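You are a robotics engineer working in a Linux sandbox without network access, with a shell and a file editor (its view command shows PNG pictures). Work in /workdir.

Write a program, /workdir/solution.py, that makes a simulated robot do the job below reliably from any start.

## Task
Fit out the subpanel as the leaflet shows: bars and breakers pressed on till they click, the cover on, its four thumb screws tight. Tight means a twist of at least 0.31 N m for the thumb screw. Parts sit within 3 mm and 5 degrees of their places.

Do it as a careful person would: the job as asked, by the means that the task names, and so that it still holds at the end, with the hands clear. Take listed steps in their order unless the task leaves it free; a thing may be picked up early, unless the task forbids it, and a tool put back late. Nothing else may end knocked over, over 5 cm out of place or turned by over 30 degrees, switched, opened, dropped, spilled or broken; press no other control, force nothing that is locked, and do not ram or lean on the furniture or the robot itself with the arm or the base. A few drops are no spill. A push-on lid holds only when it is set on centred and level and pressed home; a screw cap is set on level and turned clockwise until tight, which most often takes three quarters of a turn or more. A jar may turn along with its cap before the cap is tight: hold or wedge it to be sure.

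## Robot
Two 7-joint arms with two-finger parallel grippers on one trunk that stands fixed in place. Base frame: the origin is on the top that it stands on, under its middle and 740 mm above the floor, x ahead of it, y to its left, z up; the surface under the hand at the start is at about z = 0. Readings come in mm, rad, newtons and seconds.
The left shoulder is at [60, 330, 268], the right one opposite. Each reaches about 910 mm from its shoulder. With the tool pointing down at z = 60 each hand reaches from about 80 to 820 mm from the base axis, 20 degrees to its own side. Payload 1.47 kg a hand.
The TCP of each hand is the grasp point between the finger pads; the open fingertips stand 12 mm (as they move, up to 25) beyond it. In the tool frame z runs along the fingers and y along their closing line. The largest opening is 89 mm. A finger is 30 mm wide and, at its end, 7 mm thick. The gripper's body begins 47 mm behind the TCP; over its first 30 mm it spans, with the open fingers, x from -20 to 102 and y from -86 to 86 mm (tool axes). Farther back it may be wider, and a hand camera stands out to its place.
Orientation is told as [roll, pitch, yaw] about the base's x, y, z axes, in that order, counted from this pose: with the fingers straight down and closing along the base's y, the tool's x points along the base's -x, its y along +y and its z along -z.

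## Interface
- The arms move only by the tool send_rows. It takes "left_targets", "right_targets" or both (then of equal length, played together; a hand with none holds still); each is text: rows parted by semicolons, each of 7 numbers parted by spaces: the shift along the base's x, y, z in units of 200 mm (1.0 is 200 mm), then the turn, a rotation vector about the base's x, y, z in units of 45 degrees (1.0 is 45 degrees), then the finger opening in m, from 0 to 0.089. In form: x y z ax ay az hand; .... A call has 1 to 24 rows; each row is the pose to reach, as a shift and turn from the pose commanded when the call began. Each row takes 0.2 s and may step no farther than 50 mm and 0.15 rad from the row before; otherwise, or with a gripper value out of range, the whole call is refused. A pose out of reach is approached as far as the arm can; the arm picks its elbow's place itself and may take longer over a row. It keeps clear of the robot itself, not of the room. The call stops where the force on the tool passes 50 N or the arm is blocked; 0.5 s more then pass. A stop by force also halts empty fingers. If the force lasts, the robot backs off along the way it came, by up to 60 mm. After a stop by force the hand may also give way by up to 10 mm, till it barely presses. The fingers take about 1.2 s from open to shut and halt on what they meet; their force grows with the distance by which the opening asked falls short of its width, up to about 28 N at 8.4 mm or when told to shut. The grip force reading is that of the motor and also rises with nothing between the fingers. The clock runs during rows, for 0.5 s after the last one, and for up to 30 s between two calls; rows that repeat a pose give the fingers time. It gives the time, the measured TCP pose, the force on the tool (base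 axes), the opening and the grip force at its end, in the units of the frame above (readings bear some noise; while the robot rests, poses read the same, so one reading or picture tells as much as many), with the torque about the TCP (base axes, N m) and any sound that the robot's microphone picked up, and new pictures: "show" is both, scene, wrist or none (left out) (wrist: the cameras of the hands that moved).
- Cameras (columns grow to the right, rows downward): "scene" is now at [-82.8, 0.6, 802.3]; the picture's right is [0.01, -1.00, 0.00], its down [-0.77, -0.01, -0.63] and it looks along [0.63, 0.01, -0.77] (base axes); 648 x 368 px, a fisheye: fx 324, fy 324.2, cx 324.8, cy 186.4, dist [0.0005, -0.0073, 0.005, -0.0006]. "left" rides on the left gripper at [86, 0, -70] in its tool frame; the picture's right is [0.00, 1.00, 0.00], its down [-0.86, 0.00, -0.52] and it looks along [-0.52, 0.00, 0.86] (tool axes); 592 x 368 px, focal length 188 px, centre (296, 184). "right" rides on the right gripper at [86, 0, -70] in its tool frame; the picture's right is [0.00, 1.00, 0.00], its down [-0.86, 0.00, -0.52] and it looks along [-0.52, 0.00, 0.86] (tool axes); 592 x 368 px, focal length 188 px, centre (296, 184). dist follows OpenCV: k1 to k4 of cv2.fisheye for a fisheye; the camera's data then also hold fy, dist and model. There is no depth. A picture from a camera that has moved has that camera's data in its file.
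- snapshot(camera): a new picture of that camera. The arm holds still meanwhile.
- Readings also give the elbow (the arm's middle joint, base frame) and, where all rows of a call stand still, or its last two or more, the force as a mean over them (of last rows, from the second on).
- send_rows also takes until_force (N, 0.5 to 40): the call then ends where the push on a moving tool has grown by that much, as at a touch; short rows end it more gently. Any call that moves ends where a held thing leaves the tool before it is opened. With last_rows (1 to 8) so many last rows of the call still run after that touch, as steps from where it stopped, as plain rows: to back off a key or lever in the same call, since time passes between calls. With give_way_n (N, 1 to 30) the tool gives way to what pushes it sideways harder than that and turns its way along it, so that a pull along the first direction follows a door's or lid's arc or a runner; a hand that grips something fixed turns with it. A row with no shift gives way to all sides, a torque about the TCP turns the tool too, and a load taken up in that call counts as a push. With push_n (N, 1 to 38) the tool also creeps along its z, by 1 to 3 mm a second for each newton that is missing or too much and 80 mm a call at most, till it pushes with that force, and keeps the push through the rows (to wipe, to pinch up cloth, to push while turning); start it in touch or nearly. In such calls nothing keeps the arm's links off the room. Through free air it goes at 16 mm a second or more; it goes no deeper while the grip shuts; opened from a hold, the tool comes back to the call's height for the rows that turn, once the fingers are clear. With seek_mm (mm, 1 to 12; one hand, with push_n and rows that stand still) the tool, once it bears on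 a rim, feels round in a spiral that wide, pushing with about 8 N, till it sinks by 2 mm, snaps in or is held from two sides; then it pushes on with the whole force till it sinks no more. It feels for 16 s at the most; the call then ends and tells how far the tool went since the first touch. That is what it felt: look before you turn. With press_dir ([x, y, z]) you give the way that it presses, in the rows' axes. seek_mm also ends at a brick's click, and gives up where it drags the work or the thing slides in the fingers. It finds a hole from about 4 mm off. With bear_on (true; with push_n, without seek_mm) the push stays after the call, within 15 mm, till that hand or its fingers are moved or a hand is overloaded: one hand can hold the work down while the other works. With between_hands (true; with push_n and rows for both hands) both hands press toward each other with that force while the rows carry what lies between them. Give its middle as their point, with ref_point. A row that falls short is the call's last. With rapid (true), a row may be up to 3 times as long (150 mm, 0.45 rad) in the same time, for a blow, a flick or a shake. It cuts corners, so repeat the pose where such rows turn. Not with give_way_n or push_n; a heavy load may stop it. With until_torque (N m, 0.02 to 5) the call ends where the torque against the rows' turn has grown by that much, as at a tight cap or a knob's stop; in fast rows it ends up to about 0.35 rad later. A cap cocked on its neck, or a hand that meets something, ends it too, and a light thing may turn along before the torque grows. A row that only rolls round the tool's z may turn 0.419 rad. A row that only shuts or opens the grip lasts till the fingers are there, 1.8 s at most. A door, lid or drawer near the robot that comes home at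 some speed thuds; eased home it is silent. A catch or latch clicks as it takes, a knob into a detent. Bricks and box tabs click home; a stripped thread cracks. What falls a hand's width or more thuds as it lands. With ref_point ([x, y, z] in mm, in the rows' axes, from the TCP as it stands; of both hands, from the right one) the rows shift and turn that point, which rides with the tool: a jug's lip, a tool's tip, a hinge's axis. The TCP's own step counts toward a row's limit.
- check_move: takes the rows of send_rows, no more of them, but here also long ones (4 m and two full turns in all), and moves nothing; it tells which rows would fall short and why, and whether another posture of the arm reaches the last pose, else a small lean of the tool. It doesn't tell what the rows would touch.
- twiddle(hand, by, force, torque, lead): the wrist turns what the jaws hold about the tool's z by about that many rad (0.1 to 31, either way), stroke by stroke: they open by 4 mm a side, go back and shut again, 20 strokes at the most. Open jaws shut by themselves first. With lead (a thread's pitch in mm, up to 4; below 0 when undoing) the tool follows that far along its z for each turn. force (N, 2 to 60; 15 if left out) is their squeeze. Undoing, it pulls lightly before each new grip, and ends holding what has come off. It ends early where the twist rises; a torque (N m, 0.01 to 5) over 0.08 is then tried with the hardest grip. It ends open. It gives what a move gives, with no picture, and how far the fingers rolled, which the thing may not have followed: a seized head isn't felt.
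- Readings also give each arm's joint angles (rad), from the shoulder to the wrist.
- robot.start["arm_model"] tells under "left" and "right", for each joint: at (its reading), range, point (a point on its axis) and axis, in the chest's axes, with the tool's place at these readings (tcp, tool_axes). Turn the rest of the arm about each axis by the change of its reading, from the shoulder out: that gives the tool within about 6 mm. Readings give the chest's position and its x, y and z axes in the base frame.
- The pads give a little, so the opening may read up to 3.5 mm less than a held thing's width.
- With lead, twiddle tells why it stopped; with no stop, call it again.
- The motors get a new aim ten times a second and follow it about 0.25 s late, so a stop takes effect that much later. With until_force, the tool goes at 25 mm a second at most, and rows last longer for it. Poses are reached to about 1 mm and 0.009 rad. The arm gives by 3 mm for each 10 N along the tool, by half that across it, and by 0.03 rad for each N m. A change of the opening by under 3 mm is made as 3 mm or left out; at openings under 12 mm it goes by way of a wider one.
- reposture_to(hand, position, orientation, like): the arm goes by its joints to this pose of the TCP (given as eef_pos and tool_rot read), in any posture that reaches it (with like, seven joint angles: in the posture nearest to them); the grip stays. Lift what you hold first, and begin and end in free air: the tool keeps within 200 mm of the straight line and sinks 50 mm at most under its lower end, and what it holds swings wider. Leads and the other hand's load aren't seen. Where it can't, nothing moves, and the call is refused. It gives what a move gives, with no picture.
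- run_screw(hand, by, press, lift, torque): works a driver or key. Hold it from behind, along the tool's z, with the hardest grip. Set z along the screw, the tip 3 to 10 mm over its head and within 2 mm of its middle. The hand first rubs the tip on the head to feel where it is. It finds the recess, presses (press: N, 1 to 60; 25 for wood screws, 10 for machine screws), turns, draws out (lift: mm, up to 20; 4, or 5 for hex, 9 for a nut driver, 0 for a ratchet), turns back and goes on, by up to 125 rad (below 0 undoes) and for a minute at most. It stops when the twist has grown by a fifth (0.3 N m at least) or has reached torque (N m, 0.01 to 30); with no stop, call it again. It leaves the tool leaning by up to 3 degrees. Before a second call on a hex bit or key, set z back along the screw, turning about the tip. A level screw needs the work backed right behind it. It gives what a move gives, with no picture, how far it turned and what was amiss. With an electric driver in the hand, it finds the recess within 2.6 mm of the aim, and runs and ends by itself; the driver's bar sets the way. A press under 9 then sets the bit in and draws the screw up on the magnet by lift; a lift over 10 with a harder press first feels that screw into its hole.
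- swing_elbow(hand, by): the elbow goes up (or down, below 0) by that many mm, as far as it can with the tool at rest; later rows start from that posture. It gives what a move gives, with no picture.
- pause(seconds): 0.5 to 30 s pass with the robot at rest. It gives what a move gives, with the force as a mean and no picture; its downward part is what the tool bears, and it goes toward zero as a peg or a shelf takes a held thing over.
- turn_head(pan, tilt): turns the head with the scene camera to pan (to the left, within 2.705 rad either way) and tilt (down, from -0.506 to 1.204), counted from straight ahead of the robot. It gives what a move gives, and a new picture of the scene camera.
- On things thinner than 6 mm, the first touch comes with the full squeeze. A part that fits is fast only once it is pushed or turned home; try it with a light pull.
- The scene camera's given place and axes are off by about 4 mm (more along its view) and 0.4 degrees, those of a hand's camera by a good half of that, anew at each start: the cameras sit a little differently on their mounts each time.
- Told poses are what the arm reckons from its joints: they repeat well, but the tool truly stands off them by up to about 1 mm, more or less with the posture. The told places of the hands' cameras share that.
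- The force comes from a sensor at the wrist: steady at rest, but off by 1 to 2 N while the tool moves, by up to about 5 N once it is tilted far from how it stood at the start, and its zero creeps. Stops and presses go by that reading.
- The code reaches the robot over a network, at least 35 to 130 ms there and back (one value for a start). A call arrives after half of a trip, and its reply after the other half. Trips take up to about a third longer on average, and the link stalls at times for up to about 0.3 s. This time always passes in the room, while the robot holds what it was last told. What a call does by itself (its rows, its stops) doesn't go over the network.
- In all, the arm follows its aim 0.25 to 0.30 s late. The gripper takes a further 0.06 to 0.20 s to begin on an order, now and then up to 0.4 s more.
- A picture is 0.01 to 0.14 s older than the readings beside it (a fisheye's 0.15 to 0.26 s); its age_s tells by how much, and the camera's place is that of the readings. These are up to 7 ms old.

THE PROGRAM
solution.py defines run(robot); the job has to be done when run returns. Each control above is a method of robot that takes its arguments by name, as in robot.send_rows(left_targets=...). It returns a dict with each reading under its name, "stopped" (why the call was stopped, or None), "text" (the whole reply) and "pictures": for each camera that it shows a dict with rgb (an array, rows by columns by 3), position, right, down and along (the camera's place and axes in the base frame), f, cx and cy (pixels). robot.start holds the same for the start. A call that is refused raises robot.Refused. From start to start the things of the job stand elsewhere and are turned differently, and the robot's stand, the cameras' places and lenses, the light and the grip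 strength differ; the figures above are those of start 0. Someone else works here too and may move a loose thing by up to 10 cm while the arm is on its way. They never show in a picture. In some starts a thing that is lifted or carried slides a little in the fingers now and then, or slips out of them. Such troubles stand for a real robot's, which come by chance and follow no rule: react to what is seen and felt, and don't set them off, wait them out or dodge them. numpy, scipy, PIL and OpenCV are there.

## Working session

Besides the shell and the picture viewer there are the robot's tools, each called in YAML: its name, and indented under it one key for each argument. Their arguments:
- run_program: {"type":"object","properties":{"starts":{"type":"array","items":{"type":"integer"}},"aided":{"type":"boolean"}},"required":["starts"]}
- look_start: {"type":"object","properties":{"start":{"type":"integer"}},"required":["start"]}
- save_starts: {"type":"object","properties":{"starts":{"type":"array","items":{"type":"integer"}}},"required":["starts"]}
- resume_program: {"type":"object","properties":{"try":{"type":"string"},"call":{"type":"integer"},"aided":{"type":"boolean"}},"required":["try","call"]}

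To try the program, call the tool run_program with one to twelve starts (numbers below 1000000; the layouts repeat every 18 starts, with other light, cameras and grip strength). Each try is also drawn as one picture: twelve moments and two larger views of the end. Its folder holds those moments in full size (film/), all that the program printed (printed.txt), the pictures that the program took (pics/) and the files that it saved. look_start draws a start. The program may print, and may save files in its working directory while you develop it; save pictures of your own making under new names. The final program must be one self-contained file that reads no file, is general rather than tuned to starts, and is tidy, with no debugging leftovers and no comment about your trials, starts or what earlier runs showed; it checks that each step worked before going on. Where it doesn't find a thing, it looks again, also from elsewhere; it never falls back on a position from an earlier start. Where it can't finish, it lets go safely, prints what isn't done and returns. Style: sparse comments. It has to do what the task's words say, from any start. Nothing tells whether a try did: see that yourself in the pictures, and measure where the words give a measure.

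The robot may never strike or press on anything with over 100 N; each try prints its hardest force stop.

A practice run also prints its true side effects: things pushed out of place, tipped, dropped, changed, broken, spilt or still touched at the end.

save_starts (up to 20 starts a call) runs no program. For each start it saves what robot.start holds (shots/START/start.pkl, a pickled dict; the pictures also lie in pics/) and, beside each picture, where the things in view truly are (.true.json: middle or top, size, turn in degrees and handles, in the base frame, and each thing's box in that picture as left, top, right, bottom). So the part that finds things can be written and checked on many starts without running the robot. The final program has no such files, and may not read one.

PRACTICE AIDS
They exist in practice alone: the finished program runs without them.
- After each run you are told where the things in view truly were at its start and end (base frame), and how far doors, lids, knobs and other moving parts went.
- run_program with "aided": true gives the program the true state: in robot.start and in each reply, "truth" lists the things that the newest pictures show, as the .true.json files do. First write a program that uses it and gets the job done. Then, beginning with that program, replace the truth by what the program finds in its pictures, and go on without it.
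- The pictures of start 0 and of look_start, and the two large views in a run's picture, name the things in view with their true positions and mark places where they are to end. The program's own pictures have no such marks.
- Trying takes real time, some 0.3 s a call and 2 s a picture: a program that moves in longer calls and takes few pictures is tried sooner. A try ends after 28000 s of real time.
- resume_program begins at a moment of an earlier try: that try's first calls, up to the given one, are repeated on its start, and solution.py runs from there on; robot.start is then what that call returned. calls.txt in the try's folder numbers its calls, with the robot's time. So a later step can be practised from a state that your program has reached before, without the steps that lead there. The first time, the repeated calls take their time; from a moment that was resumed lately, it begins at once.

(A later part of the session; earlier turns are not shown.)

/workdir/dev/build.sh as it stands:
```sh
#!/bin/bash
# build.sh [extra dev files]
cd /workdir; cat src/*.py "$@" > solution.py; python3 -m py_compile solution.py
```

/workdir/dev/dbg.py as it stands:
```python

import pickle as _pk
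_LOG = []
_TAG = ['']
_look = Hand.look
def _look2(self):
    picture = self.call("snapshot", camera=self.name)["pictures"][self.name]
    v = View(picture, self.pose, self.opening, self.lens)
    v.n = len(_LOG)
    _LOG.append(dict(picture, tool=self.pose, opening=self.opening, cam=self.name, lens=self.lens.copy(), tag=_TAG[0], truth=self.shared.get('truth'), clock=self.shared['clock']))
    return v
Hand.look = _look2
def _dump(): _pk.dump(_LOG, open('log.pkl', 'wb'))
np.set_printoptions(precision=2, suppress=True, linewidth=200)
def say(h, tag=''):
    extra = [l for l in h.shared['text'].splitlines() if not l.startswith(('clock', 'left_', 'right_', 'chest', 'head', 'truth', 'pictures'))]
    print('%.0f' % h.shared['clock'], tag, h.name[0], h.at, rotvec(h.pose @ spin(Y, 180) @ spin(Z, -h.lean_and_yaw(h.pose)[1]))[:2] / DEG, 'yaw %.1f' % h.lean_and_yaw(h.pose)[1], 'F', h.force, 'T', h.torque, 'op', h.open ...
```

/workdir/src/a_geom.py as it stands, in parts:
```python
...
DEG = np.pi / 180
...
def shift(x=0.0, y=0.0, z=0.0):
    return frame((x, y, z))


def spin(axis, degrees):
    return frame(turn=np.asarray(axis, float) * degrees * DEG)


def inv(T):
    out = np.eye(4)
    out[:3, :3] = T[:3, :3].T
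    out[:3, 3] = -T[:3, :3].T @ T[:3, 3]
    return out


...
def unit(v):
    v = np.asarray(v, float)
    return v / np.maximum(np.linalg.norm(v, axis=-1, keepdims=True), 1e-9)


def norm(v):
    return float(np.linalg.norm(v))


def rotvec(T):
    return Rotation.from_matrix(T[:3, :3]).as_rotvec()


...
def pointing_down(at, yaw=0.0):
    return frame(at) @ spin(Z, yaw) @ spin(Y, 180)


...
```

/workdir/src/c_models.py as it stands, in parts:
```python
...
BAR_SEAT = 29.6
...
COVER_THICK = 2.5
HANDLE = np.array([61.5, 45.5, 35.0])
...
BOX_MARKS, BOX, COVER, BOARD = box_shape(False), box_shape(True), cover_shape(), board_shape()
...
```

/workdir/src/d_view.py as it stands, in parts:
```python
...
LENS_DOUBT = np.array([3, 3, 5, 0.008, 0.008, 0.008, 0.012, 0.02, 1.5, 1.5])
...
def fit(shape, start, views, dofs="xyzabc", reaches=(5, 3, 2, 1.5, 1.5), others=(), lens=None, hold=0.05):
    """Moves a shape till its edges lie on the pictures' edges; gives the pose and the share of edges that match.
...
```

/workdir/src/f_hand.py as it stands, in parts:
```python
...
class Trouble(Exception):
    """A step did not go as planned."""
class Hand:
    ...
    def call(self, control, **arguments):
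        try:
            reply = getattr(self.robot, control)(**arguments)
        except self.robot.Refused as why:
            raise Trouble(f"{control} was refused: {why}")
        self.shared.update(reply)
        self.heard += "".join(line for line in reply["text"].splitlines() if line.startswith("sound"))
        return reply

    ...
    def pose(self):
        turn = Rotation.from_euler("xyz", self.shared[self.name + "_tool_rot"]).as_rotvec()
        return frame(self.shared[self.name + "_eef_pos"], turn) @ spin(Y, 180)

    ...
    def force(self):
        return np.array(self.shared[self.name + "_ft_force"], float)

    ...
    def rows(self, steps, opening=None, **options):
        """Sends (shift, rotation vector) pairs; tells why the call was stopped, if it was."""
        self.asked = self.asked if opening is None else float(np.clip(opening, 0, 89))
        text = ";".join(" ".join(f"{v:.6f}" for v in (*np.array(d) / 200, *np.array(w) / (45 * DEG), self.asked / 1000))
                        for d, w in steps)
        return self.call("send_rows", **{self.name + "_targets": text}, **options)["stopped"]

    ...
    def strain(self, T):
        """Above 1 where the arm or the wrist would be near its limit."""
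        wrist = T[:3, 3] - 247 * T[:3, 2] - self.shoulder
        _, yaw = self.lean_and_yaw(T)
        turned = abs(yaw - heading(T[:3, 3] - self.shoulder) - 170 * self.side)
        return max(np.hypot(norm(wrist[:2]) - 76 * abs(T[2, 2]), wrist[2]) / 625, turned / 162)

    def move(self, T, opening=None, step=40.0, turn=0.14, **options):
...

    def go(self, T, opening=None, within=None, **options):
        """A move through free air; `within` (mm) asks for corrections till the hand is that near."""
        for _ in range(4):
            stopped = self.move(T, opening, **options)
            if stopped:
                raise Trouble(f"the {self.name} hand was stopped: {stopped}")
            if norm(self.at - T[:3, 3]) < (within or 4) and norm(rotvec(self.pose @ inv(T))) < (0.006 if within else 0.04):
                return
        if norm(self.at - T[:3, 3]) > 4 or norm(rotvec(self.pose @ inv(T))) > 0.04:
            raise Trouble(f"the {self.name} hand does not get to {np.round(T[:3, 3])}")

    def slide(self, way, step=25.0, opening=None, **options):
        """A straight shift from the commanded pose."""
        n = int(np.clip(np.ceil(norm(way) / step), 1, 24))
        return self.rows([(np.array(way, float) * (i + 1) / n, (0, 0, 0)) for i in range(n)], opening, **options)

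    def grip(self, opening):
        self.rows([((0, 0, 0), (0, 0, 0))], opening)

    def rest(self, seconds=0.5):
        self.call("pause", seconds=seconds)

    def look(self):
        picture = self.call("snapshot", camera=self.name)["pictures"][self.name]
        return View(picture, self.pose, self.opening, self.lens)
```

run_program:
  starts: [0]
  aided: true

```text
start 0: the program ran to its end; ended at 163 s after 149 calls; force stops 0; side effects: none; picture: runs/006_start0/film.png
truly, at the start (base frame, mm): dead front cover middle [501.0, -486.0, 38.0], turned -6.0 degrees; double breaker middle [401.0, 296.0, 51.0], turned 90.0 degrees; plug-on breaker middle [517.0, 101.0, 51.0], turned 90.0 degrees; plug-on breaker middle [516.0, 317.0, 51.0], turned 90.0 degrees; plug-on breaker middle [402.0, 100.0, 51.0], turned 90.0 degrees; plug-on breaker middle [516.0, 155.0, 51.0], turned 90.0 degrees; plug-on breaker middle [401.0, 163.0, 51.0], turned 90.0 degrees; plug-on breaker middle [516.0, 263.0, 51.0], turned 90.0 degrees; plug-on breaker middle [516.0, 209.0, 51.0], turned 90.0 degrees; plug-on breaker middle [401.0, 226.0, 51.0], turned 90.0 degrees; neutral bar middle [678.0, 320.0, 23.0], turned 43.0 degrees; ground bar middle [653.0, 145.0, 24.0], turned 90.0 degrees; thumb screw middle [602.0, 119.0, 21.0], turned 90.0 degrees; thumb screw middle [668.0, 63.0, 14.0], turned -50.0 degrees; thumb screw middle [601.0, 239.0, 21.0], turned 90.0 degrees; thumb screw middle [687.0, 238.0, 9.0], turned 52.0 degrees
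truly, at the end (base frame, mm): dead front cover middle [501.0, -486.0, 38.0], turned -6.0 degrees; double breaker middle [401.0, 296.0, 51.0], turned 90.0 degrees; plug-on breaker middle [517.0, 101.0, 51.0], turned 90.0 degrees; plug-on breaker middle [498.0, -133.0, 47.0], turned 90.0 degrees; plug-on breaker middle [516.0, 155.0, 51.0], turned 90.0 degrees; plug-on breaker middle [498.0, -82.0, 47.0], turned 90.0 degrees; plug-on breaker middle [516.0, 263.0, 51.0], turned 90.0 degrees; plug-on breaker middle [516.0, 209.0, 51.0], turned 90.0 degrees; plug-on breaker middle [498.0, -108.0, 48.0], turned 90.0 degrees; neutral bar middle [678.0, 320.0, 23.0], turned 43.0 degrees; ground bar middle [426.0, -76.0, 36.0], turned 90.0 degrees; thumb screw middle [668.0, 63.0, 14.0], turned -50.0 degrees; thumb screw middle [601.0, 239.0, 21.0], turned 90.0 degrees; subpanel box middle [498.0, -120.0, 28.0], turned 90.0 degrees; cover rest middle [476.0, -441.0, 10.0], turned 86.0 degrees; subpanel leaflet middle [201.0, -27.0, 133.0], turned 85.0 degrees
w 90.5 F [-0.2  0.5 -1.3] T [-0.07 -0.04 -0.01] op 44.0 ["left joints allow a turn about the tool's z of: [2.618, -5.236]"]
in hand [ 0.37 -0.08 72.69] [ 0.56  0.59 72.1 ] [0.12 0.35 0.08] 0.7340410332818412
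box [ 497.39 -119.89    0.  ]
seat z [ 498.16 -106.41   84.5 ]
152 down l [ 498.3 -106.7  129.6] [-0.29  0.28] yaw 90.5 F [-0.3  0.4  0. ] T [-0.03 -0.05  0.  ] op 44.0 ["left joints allow a turn about the tool's z of: [2.443, -4.189]", 'stopped in row 11 (left hand): the force on the tool changed by as much as was asked; the commanded pose now l']
153 blue l [ 498.3 -106.8  129.6] [-0.23  0.28] yaw 90.5 F [-1.3  1.1  3. ] T [ 0.06 -0.03  0.01] op 44.0 ["left joints allow a turn about the tool's z of: [2.443, -4.189]"]
154 blue l [ 498.4 -107.   129.6] [-0.12  0.29] yaw 90.6 F [-2.2  2.3  6.1] T [0.14 0.06 0.04] op 44.0 ["left joints allow a turn about the tool's z of: [2.443, -4.189]"]
154 blue l [ 499.  -107.4  127.4] [-0.12  0.23] yaw 90.6 F [ 0.3 -0.9 -0.1] T [ 0.07 -0.05 -0.03] op 44.0 ["left joints allow a turn about the tool's z of: [2.443, -4.189]"]
155 blue l [ 499.  -106.9  121.4] [-0.29  0.28] yaw 90.5 F [-0.1  0.5 -1.4] T [-0.11 -0.04 -0.01] op 44.0 ["left joints allow a turn about the tool's z of: [2.443, -4.189]"]
156 blue l [ 498.7 -107.   119.7] [-0.29  0.28] yaw 90.5 F [-0.3  0.3 -1.1] T [-0.07 -0.05  0.  ] op 44.0 ["left joints allow a turn about the tool's z of: [2.443, -4.189]"]
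157 blue l [ 498.7 -107.   117.2] [-0.29  0.28] yaw 90.5 F [ 0.   0.5 -1. ] T [-0.1  0.   0. ] op 44.0 ["left joints allow a turn about the tool's z of: [2.443, -4.189]"]
158 blue l [ 498.6 -106.9  115.8] [-0.29  0.28] yaw 90.5 F [-0.3  0.5 -1.1] T [-0.09 -0.05  0.  ] op 44.0 ["left joints allow a turn about the tool's z of: [2.618, -4.189]"]
159 blue l [ 498.9 -107.   113.4] [-0.29  0.28] yaw 90.5 F [ 0.   0.3 -1.6] T [-0.06  0.    0.  ] op 44.0 ["left joints allow a turn about the tool's z of: [2.618, -4.363]"]
160 blue l [ 498.5 -106.9  111.9] [-0.29  0.28] yaw 90.5 F [ 0.3  0.  -1.4] T [-0.02  0.03  0.  ] op 44.0 ["left joints allow a turn about the tool's z of: [2.618, -4.363]"]
160 blue l [ 498.8 -107.   110. ] [-0.29  0.28] yaw 90.5 F [ 0.1  0.1 -1.6] T [-0.02  0.    0.  ] op 44.0 ["left joints allow a turn about the tool's z of: [2.618, -4.363]"]
162 open l [ 498.4 -107.2  109.8] [-0.52  0.28] yaw 90.5 F [ 0.1  0.5 -0.1] T [-0.06  0.01  0.  ] op 56.4 ["left joints allow a turn about the tool's z of: [2.618, -4.363]"]
placed [ 497.41 -108.13   17.41]
```

```bash
cd /workdir; cat runs/006_start0/printed.txt | cut -c1-260
```

```text
(0, 0, 0) [-0.3  0.  -0.8] [-0.11  0.23 -0.1 ]
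(0, 0, 0) [-0.3  0.   0.3] [-0.11 -0.29 -0.1 ]
(0, 0, 0) [0.8 0.1 0.7] [-0.12  0.23  0.41]
(0.5, 0, 0) [-0.8  0.  -1.1] [-0.06 -0.29 -0.1 ]
(0.5, 0, 0) [0.4 0.1 0.6] [-0.11  0.17 -0.1 ]
(0.5, 0, 0) [0.5 0.2 0.6] [-0.11  0.17 -0.1 ]
(1, 0, 0) [-0.5 -0.1 -0.7] [ 0.4  -0.29 -0.1 ]
(1, 0, 0) [0.4 0.  0.7] [-0.23  0.17  0.41]
(1, 0, 0) [-1.1 -0.9 -0.9] [ 0.29 -0.29 -0.22]
(1, 0.5, 0) [0.6 0.6 0.3] [-0.23  0.23 -0.22]
(1, 0.5, 0) [-0.3  0.1  0.4] [-0.23  0.23 -0.22]
(1, 0.5, 0) [0.5 0.5 0.1] [ 0.29 -0.4   0.3 ]
(1, -1, 0) [ 0.5 -0.2 -0.3] [0.29 0.17 0.41]
(1, -1, 0) [-0.6  0.   0.1] [-0.23  0.11 -0.1 ]
(1, -1, 0) [ 0.6  0.1 -0.2] [-0.23  0.17 -0.1 ]
(0, 0, -10) [-0.6 -0.3  0. ] [ 0.29 -0.29 -0.1 ]
(0, 0, -10) [ 0.5  0.  -0.1] [-0.17  0.23 -0.22]
(0, 0, -10) [-0.3  0.  -0.2] [ 0.29 -0.4   0.35]
(0, 0, -30) [ 0.   0.  -0.1] [-0.17  0.23 -0.22]
(0, 0, -30) [0.  0.1 0.2] [-0.17  0.17 -0.1 ]
(0, 0, -30) [-0.1  0.1  0.1] [ 0.29 -0.29  0.41]
(0, 0, 0) [-0.4  0.   0. ] [-0.23  0.23 -0.1 ]
(0, 0, 0) [ 0.3 -0.2  0.1] [-0.17 -0.29 -0.1 ]
(0, 0, 0) [ 0.3 -0.4  0.3] [ 0.29  0.17 -0.1 ]
copper fit [653.48 144.7   18.  ] 0.8849778672319261
34 at grasp l [653.3 144.6  44.4] [-0.17 -0.11] yaw 89.9 F [-0.2  0.3 -0.1] T [-0.05 -0.03  0.  ] op 30.1 ["left joints allow a turn about the tool's z of: [2.269, -4.887]"]
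35 shut l [653.2 144.4  44.3] [-0.17 -0.11] yaw 89.9 F [-0.3  0.2  0. ] T [-0.01 -0.06  0.  ] op 12.1 ["left joints allow a turn about the tool's z of: [2.269, -4.887]"]
37 lifted l [653.1 144.6 174.8] [-0.17 -0.11] yaw 89.9 F [ 0.2  0.  -0.5] T [0.03 0.03 0.01] op 12.1 ["left joints allow a turn about the tool's z of: [1.92, -4.712]"]
in hand [-0.14 -0.41 25.85] [-0.28 -0.3  26.3 ] [0.05 0.16 0.16] 0.8439516964796355
box [ 497.53 -120.31    0.  ]
seat z [425.32 -75.    55.9 ]
49 touch l [425.5 -75.   56.5] [-0.23  0.  ] yaw 89.9 F [-0.1  0.7  2. ] T [0.08 0.06 0.02] op 12.1 ["left joints allow a turn about the tool's z of: [2.967, -4.363]", 'stopped in row 12 (left hand): the force on the tool changed by as much as was asked; the c
50 bar l [425.9 -75.3  56.5] [-0.29 -0.11] yaw 89.9 F [0.3 0.1 3.1] T [0.13 0.06 0.01] op 12.1 ["left joints allow a turn about the tool's z of: [2.967, -4.363]"]
50 bar l [426.1 -75.7  56.4] [-0.29 -0.23] yaw 90.0 F [0.1 1.3 5.9] T [-0.11  0.06 -0.02] op 12.1 ["left joints allow a turn about the tool's z of: [2.967, -4.363]"]
51 bar l [426.1 -75.8  56.3] [-0.4  -0.17] yaw 90.0 F [-1.9  2.4  9.5] T [-0.15  0.07 -0.08] op 12.1 ["left joints allow a turn about the tool's z of: [2.967, -4.363]"]
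52 bar l [426.2 -75.8  56.3] [-0.4  -0.11] yaw 90.0 F [-3.6  4.5 13.9] T [-0.09  0.1  -0.08] op 12.1 ["left joints allow a turn about the tool's z of: [2.967, -4.363]"]
53 bar l [426.2 -75.8  56.3] [-0.4  -0.11] yaw 90.0 F [-5.4  5.9 18.2] T [0.33 0.11 0.1 ] op 12.1 ["left joints allow a turn about the tool's z of: [2.967, -4.363]"]
54 bar l [426.2 -75.9  56.2] [-0.4  -0.11] yaw 90.0 F [-6.   7.2 19.7] T [ 0.02  0.14 -0.05] op 12.1 ["left joints allow a turn about the tool's z of: [2.967, -4.363]"]
55 bar l [426.2 -75.9  56.2] [-0.4  -0.11] yaw 90.0 F [-7.5  9.2 23.8] T [ 0.    0.19 -0.03] op 12.1 ["left joints allow a turn about the tool's z of: [2.967, -4.363]"]
56 bar l [426.2 -75.9  56.2] [-0.4  -0.11] yaw 90.0 F [-9.  10.6 27.8] T [0.18 0.25 0.02] op 12.1 ["left joints allow a turn about the tool's z of: [2.967, -4.363]"]
56 bar l [426.4 -76.3  55.1] [-0.4  -0.11] yaw 90.0 F [-9.8 11.  29.2] T [0.19 0.23 0.02] op 12.1 ["left joints allow a turn about the tool's z of: [2.967, -4.363]"]
57 bar l [426.2 -77.7  50.4] [-0.52 -0.17] yaw 90.0 F [-7.4  7.  24.3] T [0.02 0.21 0.03] op 12.1 ["left joints allow a turn about the tool's z of: [2.967, -4.363]"]
59 open l [427.7 -77.   50.3] [-0.52 -0.29] yaw 90.1 F [ 2.6 -0.5 -1.2] T [-0.03 -0.04  0.03] op 25.1 ["left joints allow a turn about the tool's z of: [2.967, -4.363]"]
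white fit [401.21 163.44  18.  ] 0.7864293297324594
65 at grasp l [401.2 163.2  90.7] [ 0.12 -0.11] yaw 90.3 F [ 0.2  0.1 -0.1] T [-0.01  0.03 -0.01] op 58.0 ["left joints allow a turn about the tool's z of: [1.92, -4.014]"]
67 shut l [401.  163.2  90.8] [ 0.12 -0.23] yaw 90.2 F [ 0.1  0.1 -0.1] T [-0.03  0.02 -0.01] op 44.0 ["left joints allow a turn about the tool's z of: [1.92, -4.014]"]
68 lifted l [400.8 163.3 174.8] [ 0.11 -0.11] yaw 90.2 F [ 0.2  0.5 -1.9] T [-0.06  0.02  0.  ] op 44.0 ["left joints allow a turn about the tool's z of: [2.094, -4.189]"]
in hand [ 0.23 -0.33 72.58] [-0.21 -0.24 72.8 ] [-0.17  0.42  0.13] 0.7507462529450032
box [ 497.24 -119.9     0.  ]
seat z [497.39 -81.84  85.2 ]
78 down l [497.5 -81.3 124. ] [ 0.17 -0.4 ] yaw 89.7 F [ 0.1  0.1 -0.9] T [-0.01  0.    0.  ] op 44.0 ["left joints allow a turn about the tool's z of: [2.793, -4.363]"]
81 down l [497.6 -81.3 102.8] [ 0.17 -0.4 ] yaw 89.7 F [ 0.1  0.3 -1.3] T [-0.04  0.01 -0.01] op 44.0 ["left joints allow a turn about the tool's z of: [2.793, -4.363]"]
84 down l [497.1 -81.9  88.2] [ 0.17 -0.4 ] yaw 89.7 F [ 0.2 -0.2  0.2] T [-0.09  0.02  0.01] op 44.0 ["left joints allow a turn about the tool's z of: [2.793, -4.363]", 'stopped in row 9 (left hand): the force on the tool changed by as much as was asked; the 
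84 white l [497.1 -81.7  88.1] [-0.  -0.4] yaw 89.7 F [-0.6 -0.5  3. ] T [-0.05  0.08  0.01] op 44.0 ["left joints allow a turn about the tool's z of: [2.793, -4.363]"]
85 white l [497.3 -82.1  88. ] [ 0.23 -0.34] yaw 89.8 F [-2.4  1.7  6.7] T [0.05 0.13 0.07] op 44.0 ["left joints allow a turn about the tool's z of: [2.793, -4.363]"]
86 white l [497.3 -82.1  88. ] [ 0.23 -0.34] yaw 89.8 F [-3.3  2.   9.7] T [0.04 0.21 0.08] op 44.0 ["left joints allow a turn about the tool's z of: [2.793, -4.363]"]
87 white l [497.4 -82.2  88. ] [ 0.23 -0.23] yaw 89.8 F [-4.   2.3 11.5] T [0.1  0.23 0.1 ] op 44.0 ["left joints allow a turn about the tool's z of: [2.793, -4.363]"]
88 white l [497.5 -82.5  87.6] [ 0.17 -0.17] yaw 89.9 F [-5.2  3.5 14.8] T [0.12 0.3  0.14] op 44.0 ["left joints allow a turn about the tool's z of: [2.793, -4.363]"]
89 white l [497.5 -82.7  87.6] [ 0.29 -0.17] yaw 90.0 F [-6.8  4.5 18. ] T [0.23 0.33 0.17] op 44.0 ["left joints allow a turn about the tool's z of: [2.793, -4.363]"]
90 white l [497.4 -82.6  86.8] [ 0.17 -0.17] yaw 90.0 F [-10.    6.8  20.4] T [0.21 0.28 0.11] op 44.0 ["left joints allow a turn about the tool's z of: [2.793, -4.363]", 'heard: snap']
90 white l [497.4 -82.6  86.8] [ 0.17 -0.17] yaw 90.0 F [-10.1   7.9  23.3] T [0.17 0.37 0.17] op 44.0 ["left joints allow a turn about the tool's z of: [2.793, -4.363]"]
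91 white l [497.4 -82.7  86.7] [ 0.17 -0.17] yaw 90.0 F [-11.5   9.4  26.4] T [0.2  0.43 0.17] op 44.0 ["left joints allow a turn about the tool's z of: [2.793, -4.363]"]
92 white l [497.5 -82.7  86.7] [ 0.11 -0.11] yaw 89.9 F [-13.4  10.9  29.9] T [0.18 0.45 0.14] op 44.0 ["left joints allow a turn about the tool's z of: [2.793, -4.363]"]
94 open l [497.4 -82.3  86.6] [-0.11 -0.11] yaw 89.9 F [-0.1  0.4 -0.1] T [-0.06 -0.01 -0.01] op 56.4 ["left joints allow a turn about the tool's z of: [2.793, -4.363]"]
placed [497.34 -82.64  15.23]
red fit [401.2  100.41  18.  ] 0.7933664787596068
101 at grasp l [401.1 100.1  90.3] [-0.11 -0.23] yaw 90.4 F [-0.2  0.4 -0.2] T [-0.06 -0.03  0.  ] op 56.4 ["left joints allow a turn about the tool's z of: [2.094, -4.014]"]
103 shut l [401.3  99.6  90.6] [ 0.23 -0.23] yaw 90.4 F [-0.3  0.3  0.2] T [-0.03  0.    0.  ] op 44.0 ["left joints allow a turn about the tool's z of: [2.094, -4.014]"]
104 lifted l [401.3  99.7 175.7] [ 0.23 -0.11] yaw 90.4 F [ 0.3  0.8 -1.1] T [-0.11  0.05  0.  ] op 44.0 ["left joints allow a turn about the tool's z of: [2.094, -4.014]"]
in hand [ 0.28  0.4  72.54] [ 0.1  -0.81 72.6 ] [-1.46  0.48  0.58] 0.7508317970187104
box [ 497.14 -119.91    0.  ]
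seat z [ 497.7  -133.21   85.  ]
114 down l [ 497.7 -133.   124.4] [ 0.46 -0.23] yaw 89.9 F [-0.3  0.4 -1. ] T [-0.06 -0.04  0.  ] op 44.0 ["left joints allow a turn about the tool's z of: [2.443, -4.189]"]
117 down l [ 498.1 -133.4  102.3] [ 0.4  -0.23] yaw 89.9 F [-0.1  0.5 -1.3] T [-0.08 -0.02 -0.01] op 44.0 ["left joints allow a turn about the tool's z of: [2.443, -4.189]"]
119 down l [ 497.6 -133.5   88. ] [ 0.4  -0.23] yaw 89.9 F [-0.1  0.3 -0.6] T [-0.06  0.05  0.  ] op 44.0 ["left joints allow a turn about the tool's z of: [2.618, -4.189]", 'stopped in row 9 (left hand): the force on the tool changed by as much as was asked; 
120 red l [ 497.7 -133.8   88. ] [ 0.46 -0.23] yaw 90.0 F [-1.1  1.2  3. ] T [0.   0.09 0.03] op 44.0 ["left joints allow a turn about the tool's z of: [2.618, -4.189]"]
121 red l [ 497.7 -133.7   88. ] [ 0.4  -0.23] yaw 90.0 F [-2.   1.2  5.3] T [0.04 0.1  0.05] op 44.0 ["left joints allow a turn about the tool's z of: [2.618, -4.189]"]
122 red l [ 497.8 -133.9   87.9] [ 0.4  -0.11] yaw 90.1 F [-2.9  2.   8.5] T [0.11 0.19 0.08] op 44.0 ["left joints allow a turn about the tool's z of: [2.618, -4.189]"]
122 red l [ 497.8 -134.1   87.7] [ 0.4  -0.11] yaw 90.1 F [-4.2  3.2 11.4] T [0.16 0.21 0.09] op 44.0 ["left joints allow a turn about the tool's z of: [2.618, -4.189]"]
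123 red l [ 497.9 -134.3   87.7] [ 0.52 -0.11] yaw 90.1 F [-4.9  4.  12.9] T [0.2  0.25 0.11] op 44.0 ["left joints allow a turn about the tool's z of: [2.618, -4.189]"]
124 red l [ 497.9 -134.4   87.6] [ 0.57 -0.11] yaw 90.2 F [-5.9  4.9 16.3] T [0.3  0.3  0.14] op 44.0 ["left joints allow a turn about the tool's z of: [2.618, -4.189]"]
125 red l [ 498.  -134.6   87.6] [0.57 0.  ] yaw 90.2 F [-7.1  6.3 19.1] T [0.3  0.35 0.16] op 44.0 ["left joints allow a turn about the tool's z of: [2.618, -4.189]"]
126 red l [ 498.4 -135.4   87.3] [0.52 0.  ] yaw 90.0 F [-7.7  6.  21.6] T [0.31 0.39 0.1 ] op 44.0 ["left joints allow a turn about the tool's z of: [2.618, -4.189]"]
127 red l [ 497.6 -134.3   85.7] [-0.   -0.11] yaw 89.9 F [-12.4  12.5  23.7] T [-0.4   0.36 -0.09] op 44.0 ["left joints allow a turn about the tool's z of: [2.618, -4.189]", 'heard: snap']
128 red l [ 497.6 -134.2   85.6] [ 0.11 -0.11] yaw 89.9 F [-11.8  12.2  26.5] T [ 0.12  0.48 -0.03] op 44.0 ["left joints allow a turn about the tool's z of: [2.618, -4.189]"]
129 open l [ 497.4 -133.8   85.5] [-0.11 -0.11] yaw 89.9 F [-0.6  0.6 -0.4] T [-0.08 -0.08  0.  ] op 56.4 ["left joints allow a turn about the tool's z of: [2.618, -4.189]"]
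placed [ 497.25 -133.14   14.57]
blue fit [401.14 226.21  18.  ] 0.8026438671882997
139 at grasp l [401.8 226.8  90.1] [-0.35  0.17] yaw 90.6 F [0.1 0.6 0.6] T [-0.07  0.01  0.  ] op 56.4 ["left joints allow a turn about the tool's z of: [1.92, -4.363]"]
141 shut l [401.7 226.8  90.1] [-0.35  0.17] yaw 90.6 F [-0.2  0.3  0.4] T [-0.05  0.01  0.  ] op 44.0 ["left joints allow a turn about the tool's z of: [1.92, -4.363]"]
143 lifted l [401.4 226.2 175.7] [-0.35  0.17] yaw 90.5 F [-0.2  0.5 -1.3] T [-0.07 -0.04 -0.01] op 44.0 ["left joints allow a turn about the tool's z of: [2.618, -5.236]"]
in hand [ 0.37 -0.08 72.69] [ 0.56  0.59 72.1 ] [0.12 0.35 0.08] 0.7340410332818412
box [ 497.39 -119.89    0.  ]
seat z [ 498.16 -106.41   84.5 ]
152 down l [ 498.3 -106.7  129.6] [-0.29  0.28] yaw 90.5 F [-0.3  0.4  0. ] T [-0.03 -0.05  0.  ] op 44.0 ["left joints allow a turn about the tool's z of: [2.443, -4.189]", 'stopped in row 11 (left hand): the force on the tool changed by as much as was asked;
153 blue l [ 498.3 -106.8  129.6] [-0.23  0.28] yaw 90.5 F [-1.3  1.1  3. ] T [ 0.06 -0.03  0.01] op 44.0 ["left joints allow a turn about the tool's z of: [2.443, -4.189]"]
154 blue l [ 498.4 -107.   129.6] [-0.12  0.29] yaw 90.6 F [-2.2  2.3  6.1] T [0.14 0.06 0.04] op 44.0 ["left joints allow a turn about the tool's z of: [2.443, -4.189]"]
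154 blue l [ 499.  -107.4  127.4] [-0.12  0.23] yaw 90.6 F [ 0.3 -0.9 -0.1] T [ 0.07 -0.05 -0.03] op 44.0 ["left joints allow a turn about the tool's z of: [2.443, -4.189]"]
155 blue l [ 499.  -106.9  121.4] [-0.29  0.28] yaw 90.5 F [-0.1  0.5 -1.4] T [-0.11 -0.04 -0.01] op 44.0 ["left joints allow a turn about the tool's z of: [2.443, -4.189]"]
156 blue l [ 498.7 -107.   119.7] [-0.29  0.28] yaw 90.5 F [-0.3  0.3 -1.1] T [-0.07 -0.05  0.  ] op 44.0 ["left joints allow a turn about the tool's z of: [2.443, -4.189]"]
157 blue l [ 498.7 -107.   117.2] [-0.29  0.28] yaw 90.5 F [ 0.   0.5 -1. ] T [-0.1  0.   0. ] op 44.0 ["left joints allow a turn about the tool's z of: [2.443, -4.189]"]
158 blue l [ 498.6 -106.9  115.8] [-0.29  0.28] yaw 90.5 F [-0.3  0.5 -1.1] T [-0.09 -0.05  0.  ] op 44.0 ["left joints allow a turn about the tool's z of: [2.618, -4.189]"]
159 blue l [ 498.9 -107.   113.4] [-0.29  0.28] yaw 90.5 F [ 0.   0.3 -1.6] T [-0.06  0.    0.  ] op 44.0 ["left joints allow a turn about the tool's z of: [2.618, -4.363]"]
160 blue l [ 498.5 -106.9  111.9] [-0.29  0.28] yaw 90.5 F [ 0.3  0.  -1.4] T [-0.02  0.03  0.  ] op 44.0 ["left joints allow a turn about the tool's z of: [2.618, -4.363]"]
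160 blue l [ 498.8 -107.   110. ] [-0.29  0.28] yaw 90.5 F [ 0.1  0.1 -1.6] T [-0.02  0.    0.  ] op 44.0 ["left joints allow a turn about the tool's z of: [2.618, -4.363]"]
162 open l [ 498.4 -107.2  109.8] [-0.52  0.28] yaw 90.5 F [ 0.1  0.5 -0.1] T [-0.06  0.01  0.  ] op 56.4 ["left joints allow a turn about the tool's z of: [2.618, -4.363]"]
placed [ 497.41 -108.13   17.41]
```

```bash
cd /workdir
python3 - <<'E'
import re
p='/workdir/src/f_hand.py';s=open(p).read()
s=s.replace('line.startswith("sound")','line.startswith("heard")')
a=s.index("    def go(");b=s.index("    def slide(")
s=s[:a]+'''    def go(self, T, opening=None, within=None, **options):
        """A move through free air; `within` (mm) asks for corrections till the hand is that near."""
        stopped = self.move(T, opening, **options)
        for _ in range(4):
            way, turn = T[:3, 3] - self.at, rotvec(T @ inv(self.pose))
            if stopped or (norm(way) < (within or 3) and norm(turn) < (0.011 if within else 0.03)):
                break
            if norm(way) > 3 or norm(turn) > 0.03:
                stopped = self.move(T, step=20)
            else:
                stopped = self.rows([(0.6 * way, turn * (0.6 if norm(turn) > 0.008 else 0))])
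        if stopped:
            raise Trouble(f"the {self.name} hand was stopped: {stopped}")
        if norm(self.at - T[:3, 3]) > 4 or norm(rotvec(self.pose @ inv(T))) > 0.04:
            raise Trouble(f"the {self.name} hand does not get to {np.round(T[:3, 3])}")

'''+s[b:]
open(p,'w').write(s)
p='/workdir/dev/dbg.py';s=open(p).read()
s=s.replace("'truth', 'pictures'))]","'truth', 'pictures', 'left joints', 'right joints'))]").replace("e[:110]","e[:(38 if e.startswith('stopped in row') else 300)]")
open(p,'w').write(s)
E
cat > dev/t2.py <<'E'

def run(robot):
    try: run2(robot)
    finally: _dump()
def press(h, top=42, tag=''):
    out = unit((h.at - h.shoulder) * [1, 1, 0]); h.heard = ''; f0 = h.force
    for i in range(14):
        f = h.force - f0
        d = min(6, (top + 1 - f[2]) * .6)
        s = h.slide(-d * (Z + .27 * out) + .2 * f * [1, 1, 0]); say(h, tag)
        if s or 'snap' in h.heard or h.force[2] - f0[2] > top - 1: break
def run2(robot):
    sh = dict(robot.start); L, R = Hand(robot, 'left', sh), Hand(robot, 'right', sh)
    L.lens[:] = [-0.04,-0.55,-4.72,-0.25*DEG,-0.29*DEG,0.18*DEG,.004,-.0006,0,0]
    box = shift(497.6, -119.7, 0)
    L.go(pointing_down((450, 330, 300), 90))
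    vs = []
    for yaw, x, y, z, lean in ((0, 30, 0, 200, 0), (-90, 0, -40, 200, 0), (-90, 0, 0, 130, 0), (-180, -30, 0, 200, 0), (-180, 10, 0, 150, 20)):
        R.go(box @ pointing_down((x, y, z), yaw) @ spin(Y, -lean)); vs.append(R.look())
    for shape, reaches in ((BOX_MARKS, (10, 8, 6, 4, 3)), (BOX, (3, 2, 1.5, 1.5))):
        rb, m = fit(shape, box, vs, 'xyc', reaches, lens=R.lens); print(rb[:3, 3], m, R.lens / LENS_DOUBT)
    R.go(pointing_down((450, -480, 300), -90))
    G = pointing_down((653.3, 144.9, 18 + 26.5), 90)
    L.go(shift(0, 0, 100) @ G, 30); L.go(G, within=.4); L.grip(0); rel = inv(shift(653.3, 144.9, 18)) @ L.pose; L.slide((0, 0, 80))
    G = box @ shift(74, -45, BAR_SEAT) @ rel
    L.go(shift(0, 0, 65) @ G); L.go(shift(0, 0, 10) @ G, within=.3); say(L, 'hover'); print(G[:3, 3]); L.slide((0, 0, -12), 1, until_force=4); say(L, 'touch')
    L.grip(19); L.slide((0, 0, 20)); L.grip(3); L.slide((0, 0, -14), 1.5, until_force=4); say(L, 'touch'); press(L, tag='bar'); L.slide((0, 0, 90)); L.look()
    L.go(pointing_down((450, 330, 250), 90), 60)
    c = shift(501, -486, 18) @ spin(Z, 84)
    vs = []
    for p, yaw in (((500, -486, 260), -90), ((480, -486, 240), -180)):
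        R.go(pointing_down(p, yaw)); vs.append(R.look())
    c, m = fit(COVER, c, vs, 'xyzabc', (6, 4, 3, 2, 1.5)); print('cover', c[:3, 3], rotvec(c) / DEG, m)
    for name, y, gap in (('mid', 0, 1.0), ('leg', 38, 2)):
        rel = pointing_down((HANDLE[0], y, COVER_THICK + gap + 25.2), -90) @ spin(Z, 180 if y else 0)
        rel = pointing_down((HANDLE[0], y, COVER_THICK + gap + 25.2), -90)
        G = c @ rel
        if R.strain(G) > 1: G = G @ spin(Z, 180)
        rel = inv(c) @ G
        R.go(shift(0, 0, 60) @ G, 36); R.go(G, within=.5); say(R, name); R.grip(0); say(R, 'shut'); R.look()
        for i in range(3):
            R.slide((0, 0, 15), 5); R.rest(); say(R, 'up'); v = R.look()
            T, m = fit(COVER, R.pose @ inv(rel), [v], 'xyzabc', (10, 8, 6, 4, 3, 2, 1.5)); print('  in hand', (inv(rel) - inv(R.pose) @ T)[:3, 3], rotvec(rel @ inv(R.pose) @ T) / DEG, m)
        R.go(shift(0, 0, 1) @ G, step=6); R.grip(36); R.slide((0, 0, 150)); v = R.look()
        c, m = fit(COVER, c, [v], 'xyc', (6, 4, 3, 2, 1.5)); print('cover', c[:3, 3], rotvec(c) / DEG, m)
E
dev/build.sh dev/dbg.py dev/t2.py
```

```text
(no output)
```

run_program:
  starts: [0]
  aided: true

```text
start 0: the program ran to its end; ended at 106 s after 85 calls; force stops 0; side effects: none; picture: runs/007_start0/film.png
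truly, at the start (base frame, mm): dead front cover middle [501.0, -486.0, 38.0], turned -6.0 degrees; double breaker middle [401.0, 296.0, 51.0], turned 90.0 degrees; plug-on breaker middle [517.0, 101.0, 51.0], turned 90.0 degrees; plug-on breaker middle [516.0, 317.0, 51.0], turned 90.0 degrees; plug-on breaker middle [402.0, 100.0, 51.0], turned 90.0 degrees; plug-on breaker middle [516.0, 155.0, 51.0], turned 90.0 degrees; plug-on breaker middle [401.0, 163.0, 51.0], turned 90.0 degrees; plug-on breaker middle [516.0, 263.0, 51.0], turned 90.0 degrees; plug-on breaker middle [516.0, 209.0, 51.0], turned 90.0 degrees; plug-on breaker middle [401.0, 226.0, 51.0], turned 90.0 degrees; neutral bar middle [678.0, 320.0, 23.0], turned 43.0 degrees; ground bar middle [653.0, 145.0, 24.0], turned 90.0 degrees; thumb screw middle [602.0, 119.0, 21.0], turned 90.0 degrees; thumb screw middle [668.0, 63.0, 14.0], turned -50.0 degrees; thumb screw middle [601.0, 239.0, 21.0], turned 90.0 degrees; thumb screw middle [687.0, 238.0, 9.0], turned 52.0 degrees
truly, at the end (base frame, mm): dead front cover middle [504.0, -488.0, 38.0], turned -5.0 degrees; double breaker middle [401.0, 296.0, 51.0], turned 90.0 degrees; plug-on breaker middle [517.0, 101.0, 51.0], turned 90.0 degrees; plug-on breaker middle [516.0, 317.0, 51.0], turned 90.0 degrees; plug-on breaker middle [402.0, 100.0, 51.0], turned 90.0 degrees; plug-on breaker middle [516.0, 155.0, 51.0], turned 90.0 degrees; plug-on breaker middle [401.0, 163.0, 51.0], turned 90.0 degrees; plug-on breaker middle [516.0, 263.0, 51.0], turned 90.0 degrees; plug-on breaker middle [516.0, 209.0, 51.0], turned 90.0 degrees; plug-on breaker middle [401.0, 226.0, 51.0], turned 90.0 degrees; neutral bar middle [678.0, 320.0, 23.0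], turned 43.0 degrees; ground bar middle [643.0, 206.0, 24.0], turned 111.0 degrees; cover rest middle [476.0, -441.0, 10.0], turned 86.0 degrees; breaker board middle [511.0, 209.0, 9.0], turned 90.0 degrees; subpanel box middle [498.0, -120.0, 28.0], turned 90.0 degrees
[-0.   -0.57] yaw 89.9 F [-0.5  0.1 12.6] T [0.14 0.09 0.04] op 3.7 []
51 bar l [ 565.8 -158.5   28.7] [-0.12 -0.8 ] yaw 89.9 F [-1.7  1.1 19.6] T [0.32 0.13 0.01] op 3.7 []
52 bar l [ 564.9 -158.5   28.5] [-0.   -0.92] yaw 89.9 F [-3.7  2.5 26.5] T [0.44 0.19 0.04] op 3.7 []
53 bar l [ 564.5 -158.3   28.6] [-0.63 -0.91] yaw 89.8 F [-4.8  3.  33.3] T [0.5  0.32 0.13] op 2.8 []
54 bar l [ 563.1 -158.3   28.3] [-0.29 -1.49] yaw 89.8 F [-5.6  2.7 39.6] T [0.56 0.24 0.13] op 0.0 []
56 bar l [ 563.3 -157.5   29.2] [-0.29 -1.43] yaw 89.8 F [-0.7  1.5  1.7] T [-0.03  0.03  0.  ] op 4.0 ['stops so far: 1', 'stopped in row 1 (left hand): the arm ']
cover [ 501.9  -486.89   19.97] [-0.14  0.13 84.12] 0.8562931240873908
73 mid r [ 508.2 -425.1   48.7] [-0.2  -0.27] yaw -185.8 F [-0.2 -0.1  0.5] T [ 0.03 -0.03  0.02] op 36.0 ['stops so far: 1']
75 shut r [ 508.2 -425.    48.7] [-0.26 -0.26] yaw -186.0 F [-0.3  0.5  0.4] T [ 0.02 -0.04 -0.06] op 9.6 ['stops so far: 1']
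78 up r [ 508.4 -425.1   63.6] [-0.13 -0.16] yaw -185.9 F [-0.6 -0.7 -3.4] T [0.17 0.04 0.  ] op 9.6 ['stops so far: 1']
  in hand [ 0.04  4.91 -1.68] [ 0.45 -0.84  0.34] 0.551715894344482
81 up r [ 507.9 -424.8   78.2] [-0.24 -0.09] yaw -186.1 F [-0.1 -1.3 -2.9] T [-0.03 -0.02  0.07] op 9.6 ['stops so far: 1']
  in hand [ 0.    0.9  -0.24] [-0.58  1.01  0.14] 0.07316778216970016
83 up r [ 508.  -424.9   93.3] [-0.01 -0.11] yaw -186.2 F [ 0.1 -0.2 -3.6] T [0.05 0.01 0.06] op 9.6 ['stops so far: 1']
  in hand [-0.   -4.19  1.53] [ 2.33 -2.48 -0.82] 0.4453038272904091
cover [ 502.93 -488.09   19.97] [-0.14  0.13 84.8 ] 0.8501909055916738
91 leg r [ 470.7 -423.1   49.3] [ 0.1  -0.12] yaw -185.2 F [-0.2  0.4  0.3] T [-0.06 -0.03  0.03] op 36.0 ['stops so far: 1']
93 shut r [ 470.4 -422.9   49.2] [ 0.1  -0.12] yaw -185.1 F [-0.1  1.6  0. ] T [-0.05  0.03  0.05] op 9.9 ['stops so far: 1']
95 up r [ 469.8 -422.3   65.3] [-0.26 -0.38] yaw -185.2 F [-0.3  0.3 -3.6] T [0.2  0.02 0.03] op 9.9 ['stops so far: 1']
  in hand [ 0.52  0.64 -4.14] [7.03 2.24 0.92] 0.6291442255521092
98 up r [ 470.5 -423.3   79.4] [-0.02 -0.23] yaw -185.2 F [-0.3  0.  -4.8] T [0.32 0.11 0.01] op 9.9 ['stops so far: 1']
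  in hand [ 0.82  0.47 -5.89] [7.85 1.36 0.59] 0.5147914012206508
100 up r [ 470.1 -422.5   94.1] [-0.02 -0.23] yaw -185.2 F [-0.4  0.  -4.6] T [0.31 0.1  0.  ] op 9.9 ['stops so far: 1']
  in hand [ 1.07  0.98 -6.44] [9.2  1.41 1.15] 0.7223731460922151
cover [ 504.32 -488.8    19.97] [-0.14  0.12 85.44] 0.8580415840394742
```

```bash
cd /workdir; head -22 runs/007_start0/printed.txt | cut -c1-200
```

```text
[ 498.68 -119.67    0.  ] 0.8163871795185056 [-0.28 -0.31  0.58 -0.07  0.25 -0.79  0.06 -0.02 -0.13 -0.1 ]
[ 498.67 -119.64    0.  ] 0.8214488246914852 [-0.23 -0.28  0.55 -0.24  0.19 -0.76  0.1  -0.02 -0.11  0.17]
34 hover l [ 571.4 -164.    65.7] [ 0.29 -0.06] yaw 89.9 F [-0.2  0.1 -0.2] T [-0.02 -0.03  0.  ] op 0.0 []
[ 571.4 -164.3   55.7]
37 touch l [ 571.6 -163.8   53.2] [ 0.29 -0.06] yaw 89.9 F [ 0.5  0.3 -0.1] T [-0.04  0.08  0.  ] op 0.0 []
44 touch l [ 571.5 -164.    59.6] [ 0.29 -0.06] yaw 90.0 F [-0.2  0.2  0.1] T [-0.03 -0.05  0.  ] op 3.7 []
45 bar l [ 570.7 -163.6   53.5] [ 0.23 -0.06] yaw 90.0 F [-0.2  0.4  0.1] T [-0.06 -0.03  0.  ] op 3.7 []
46 bar l [ 569.5 -161.7   47.6] [ 0.29 -0.06] yaw 90.0 F [-0.4  0.3  0.7] T [-0.05 -0.08 -0.01] op 3.7 []
47 bar l [ 568.4 -161.1   41.5] [ 0.29 -0.06] yaw 90.0 F [-0.1  0.7  0. ] T [-0.09 -0.02  0.  ] op 3.7 []
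48 bar l [ 567.4 -159.7   36. ] [ 0.23 -0.17] yaw 90.0 F [0.1 0.4 0.3] T [-0.05  0.01  0.  ] op 3.7 []
48 bar l [ 566.  -158.4   29.2] [ 0.29 -0.06] yaw 90.0 F [0.4 0.2 0.1] T [-0.02  0.06  0.  ] op 3.7 []
49 bar l [ 566.3 -158.2   28.7] [-0.   -0.29] yaw 89.9 F [-1.3  1.9  6. ] T [-0.08  0.06 -0.01] op 4.0 []
50 bar l [ 565.7 -158.5   28.7] [-0.   -0.57] yaw 89.9 F [-0.5  0.1 12.6] T [0.14 0.09 0.04] op 3.7 []
51 bar l [ 565.8 -158.5   28.7] [-0.12 -0.8 ] yaw 89.9 F [-1.7  1.1 19.6] T [0.32 0.13 0.01] op 3.7 []
52 bar l [ 564.9 -158.5   28.5] [-0.   -0.92] yaw 89.9 F [-3.7  2.5 26.5] T [0.44 0.19 0.04] op 3.7 []
53 bar l [ 564.5 -158.3   28.6] [-0.63 -0.91] yaw 89.8 F [-4.8  3.  33.3] T [0.5  0.32 0.13] op 2.8 []
54 bar l [ 563.1 -158.3   28.3] [-0.29 -1.49] yaw 89.8 F [-5.6  2.7 39.6] T [0.56 0.24 0.13] op 0.0 []
56 bar l [ 563.3 -157.5   29.2] [-0.29 -1.43] yaw 89.8 F [-0.7  1.5  1.7] T [-0.03  0.03  0.  ] op 4.0 ['stops so far: 1', 'stopped in row 1 (left hand): the arm ']
cover [ 501.9  -486.89   19.97] [-0.14  0.13 84.12] 0.8562931240873908
73 mid r [ 508.2 -425.1   48.7] [-0.2  -0.27] yaw -185.8 F [-0.2 -0.1  0.5] T [ 0.03 -0.03  0.02] op 36.0 ['stops so far: 1']
75 shut r [ 508.2 -425.    48.7] [-0.26 -0.26] yaw -186.0 F [-0.3  0.5  0.4] T [ 0.02 -0.04 -0.06] op 9.6 ['stops so far: 1']
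78 up r [ 508.4 -425.1   63.6] [-0.13 -0.16] yaw -185.9 F [-0.6 -0.7 -3.4] T [0.17 0.04 0.  ] op 9.6 ['stops so far: 1']
```

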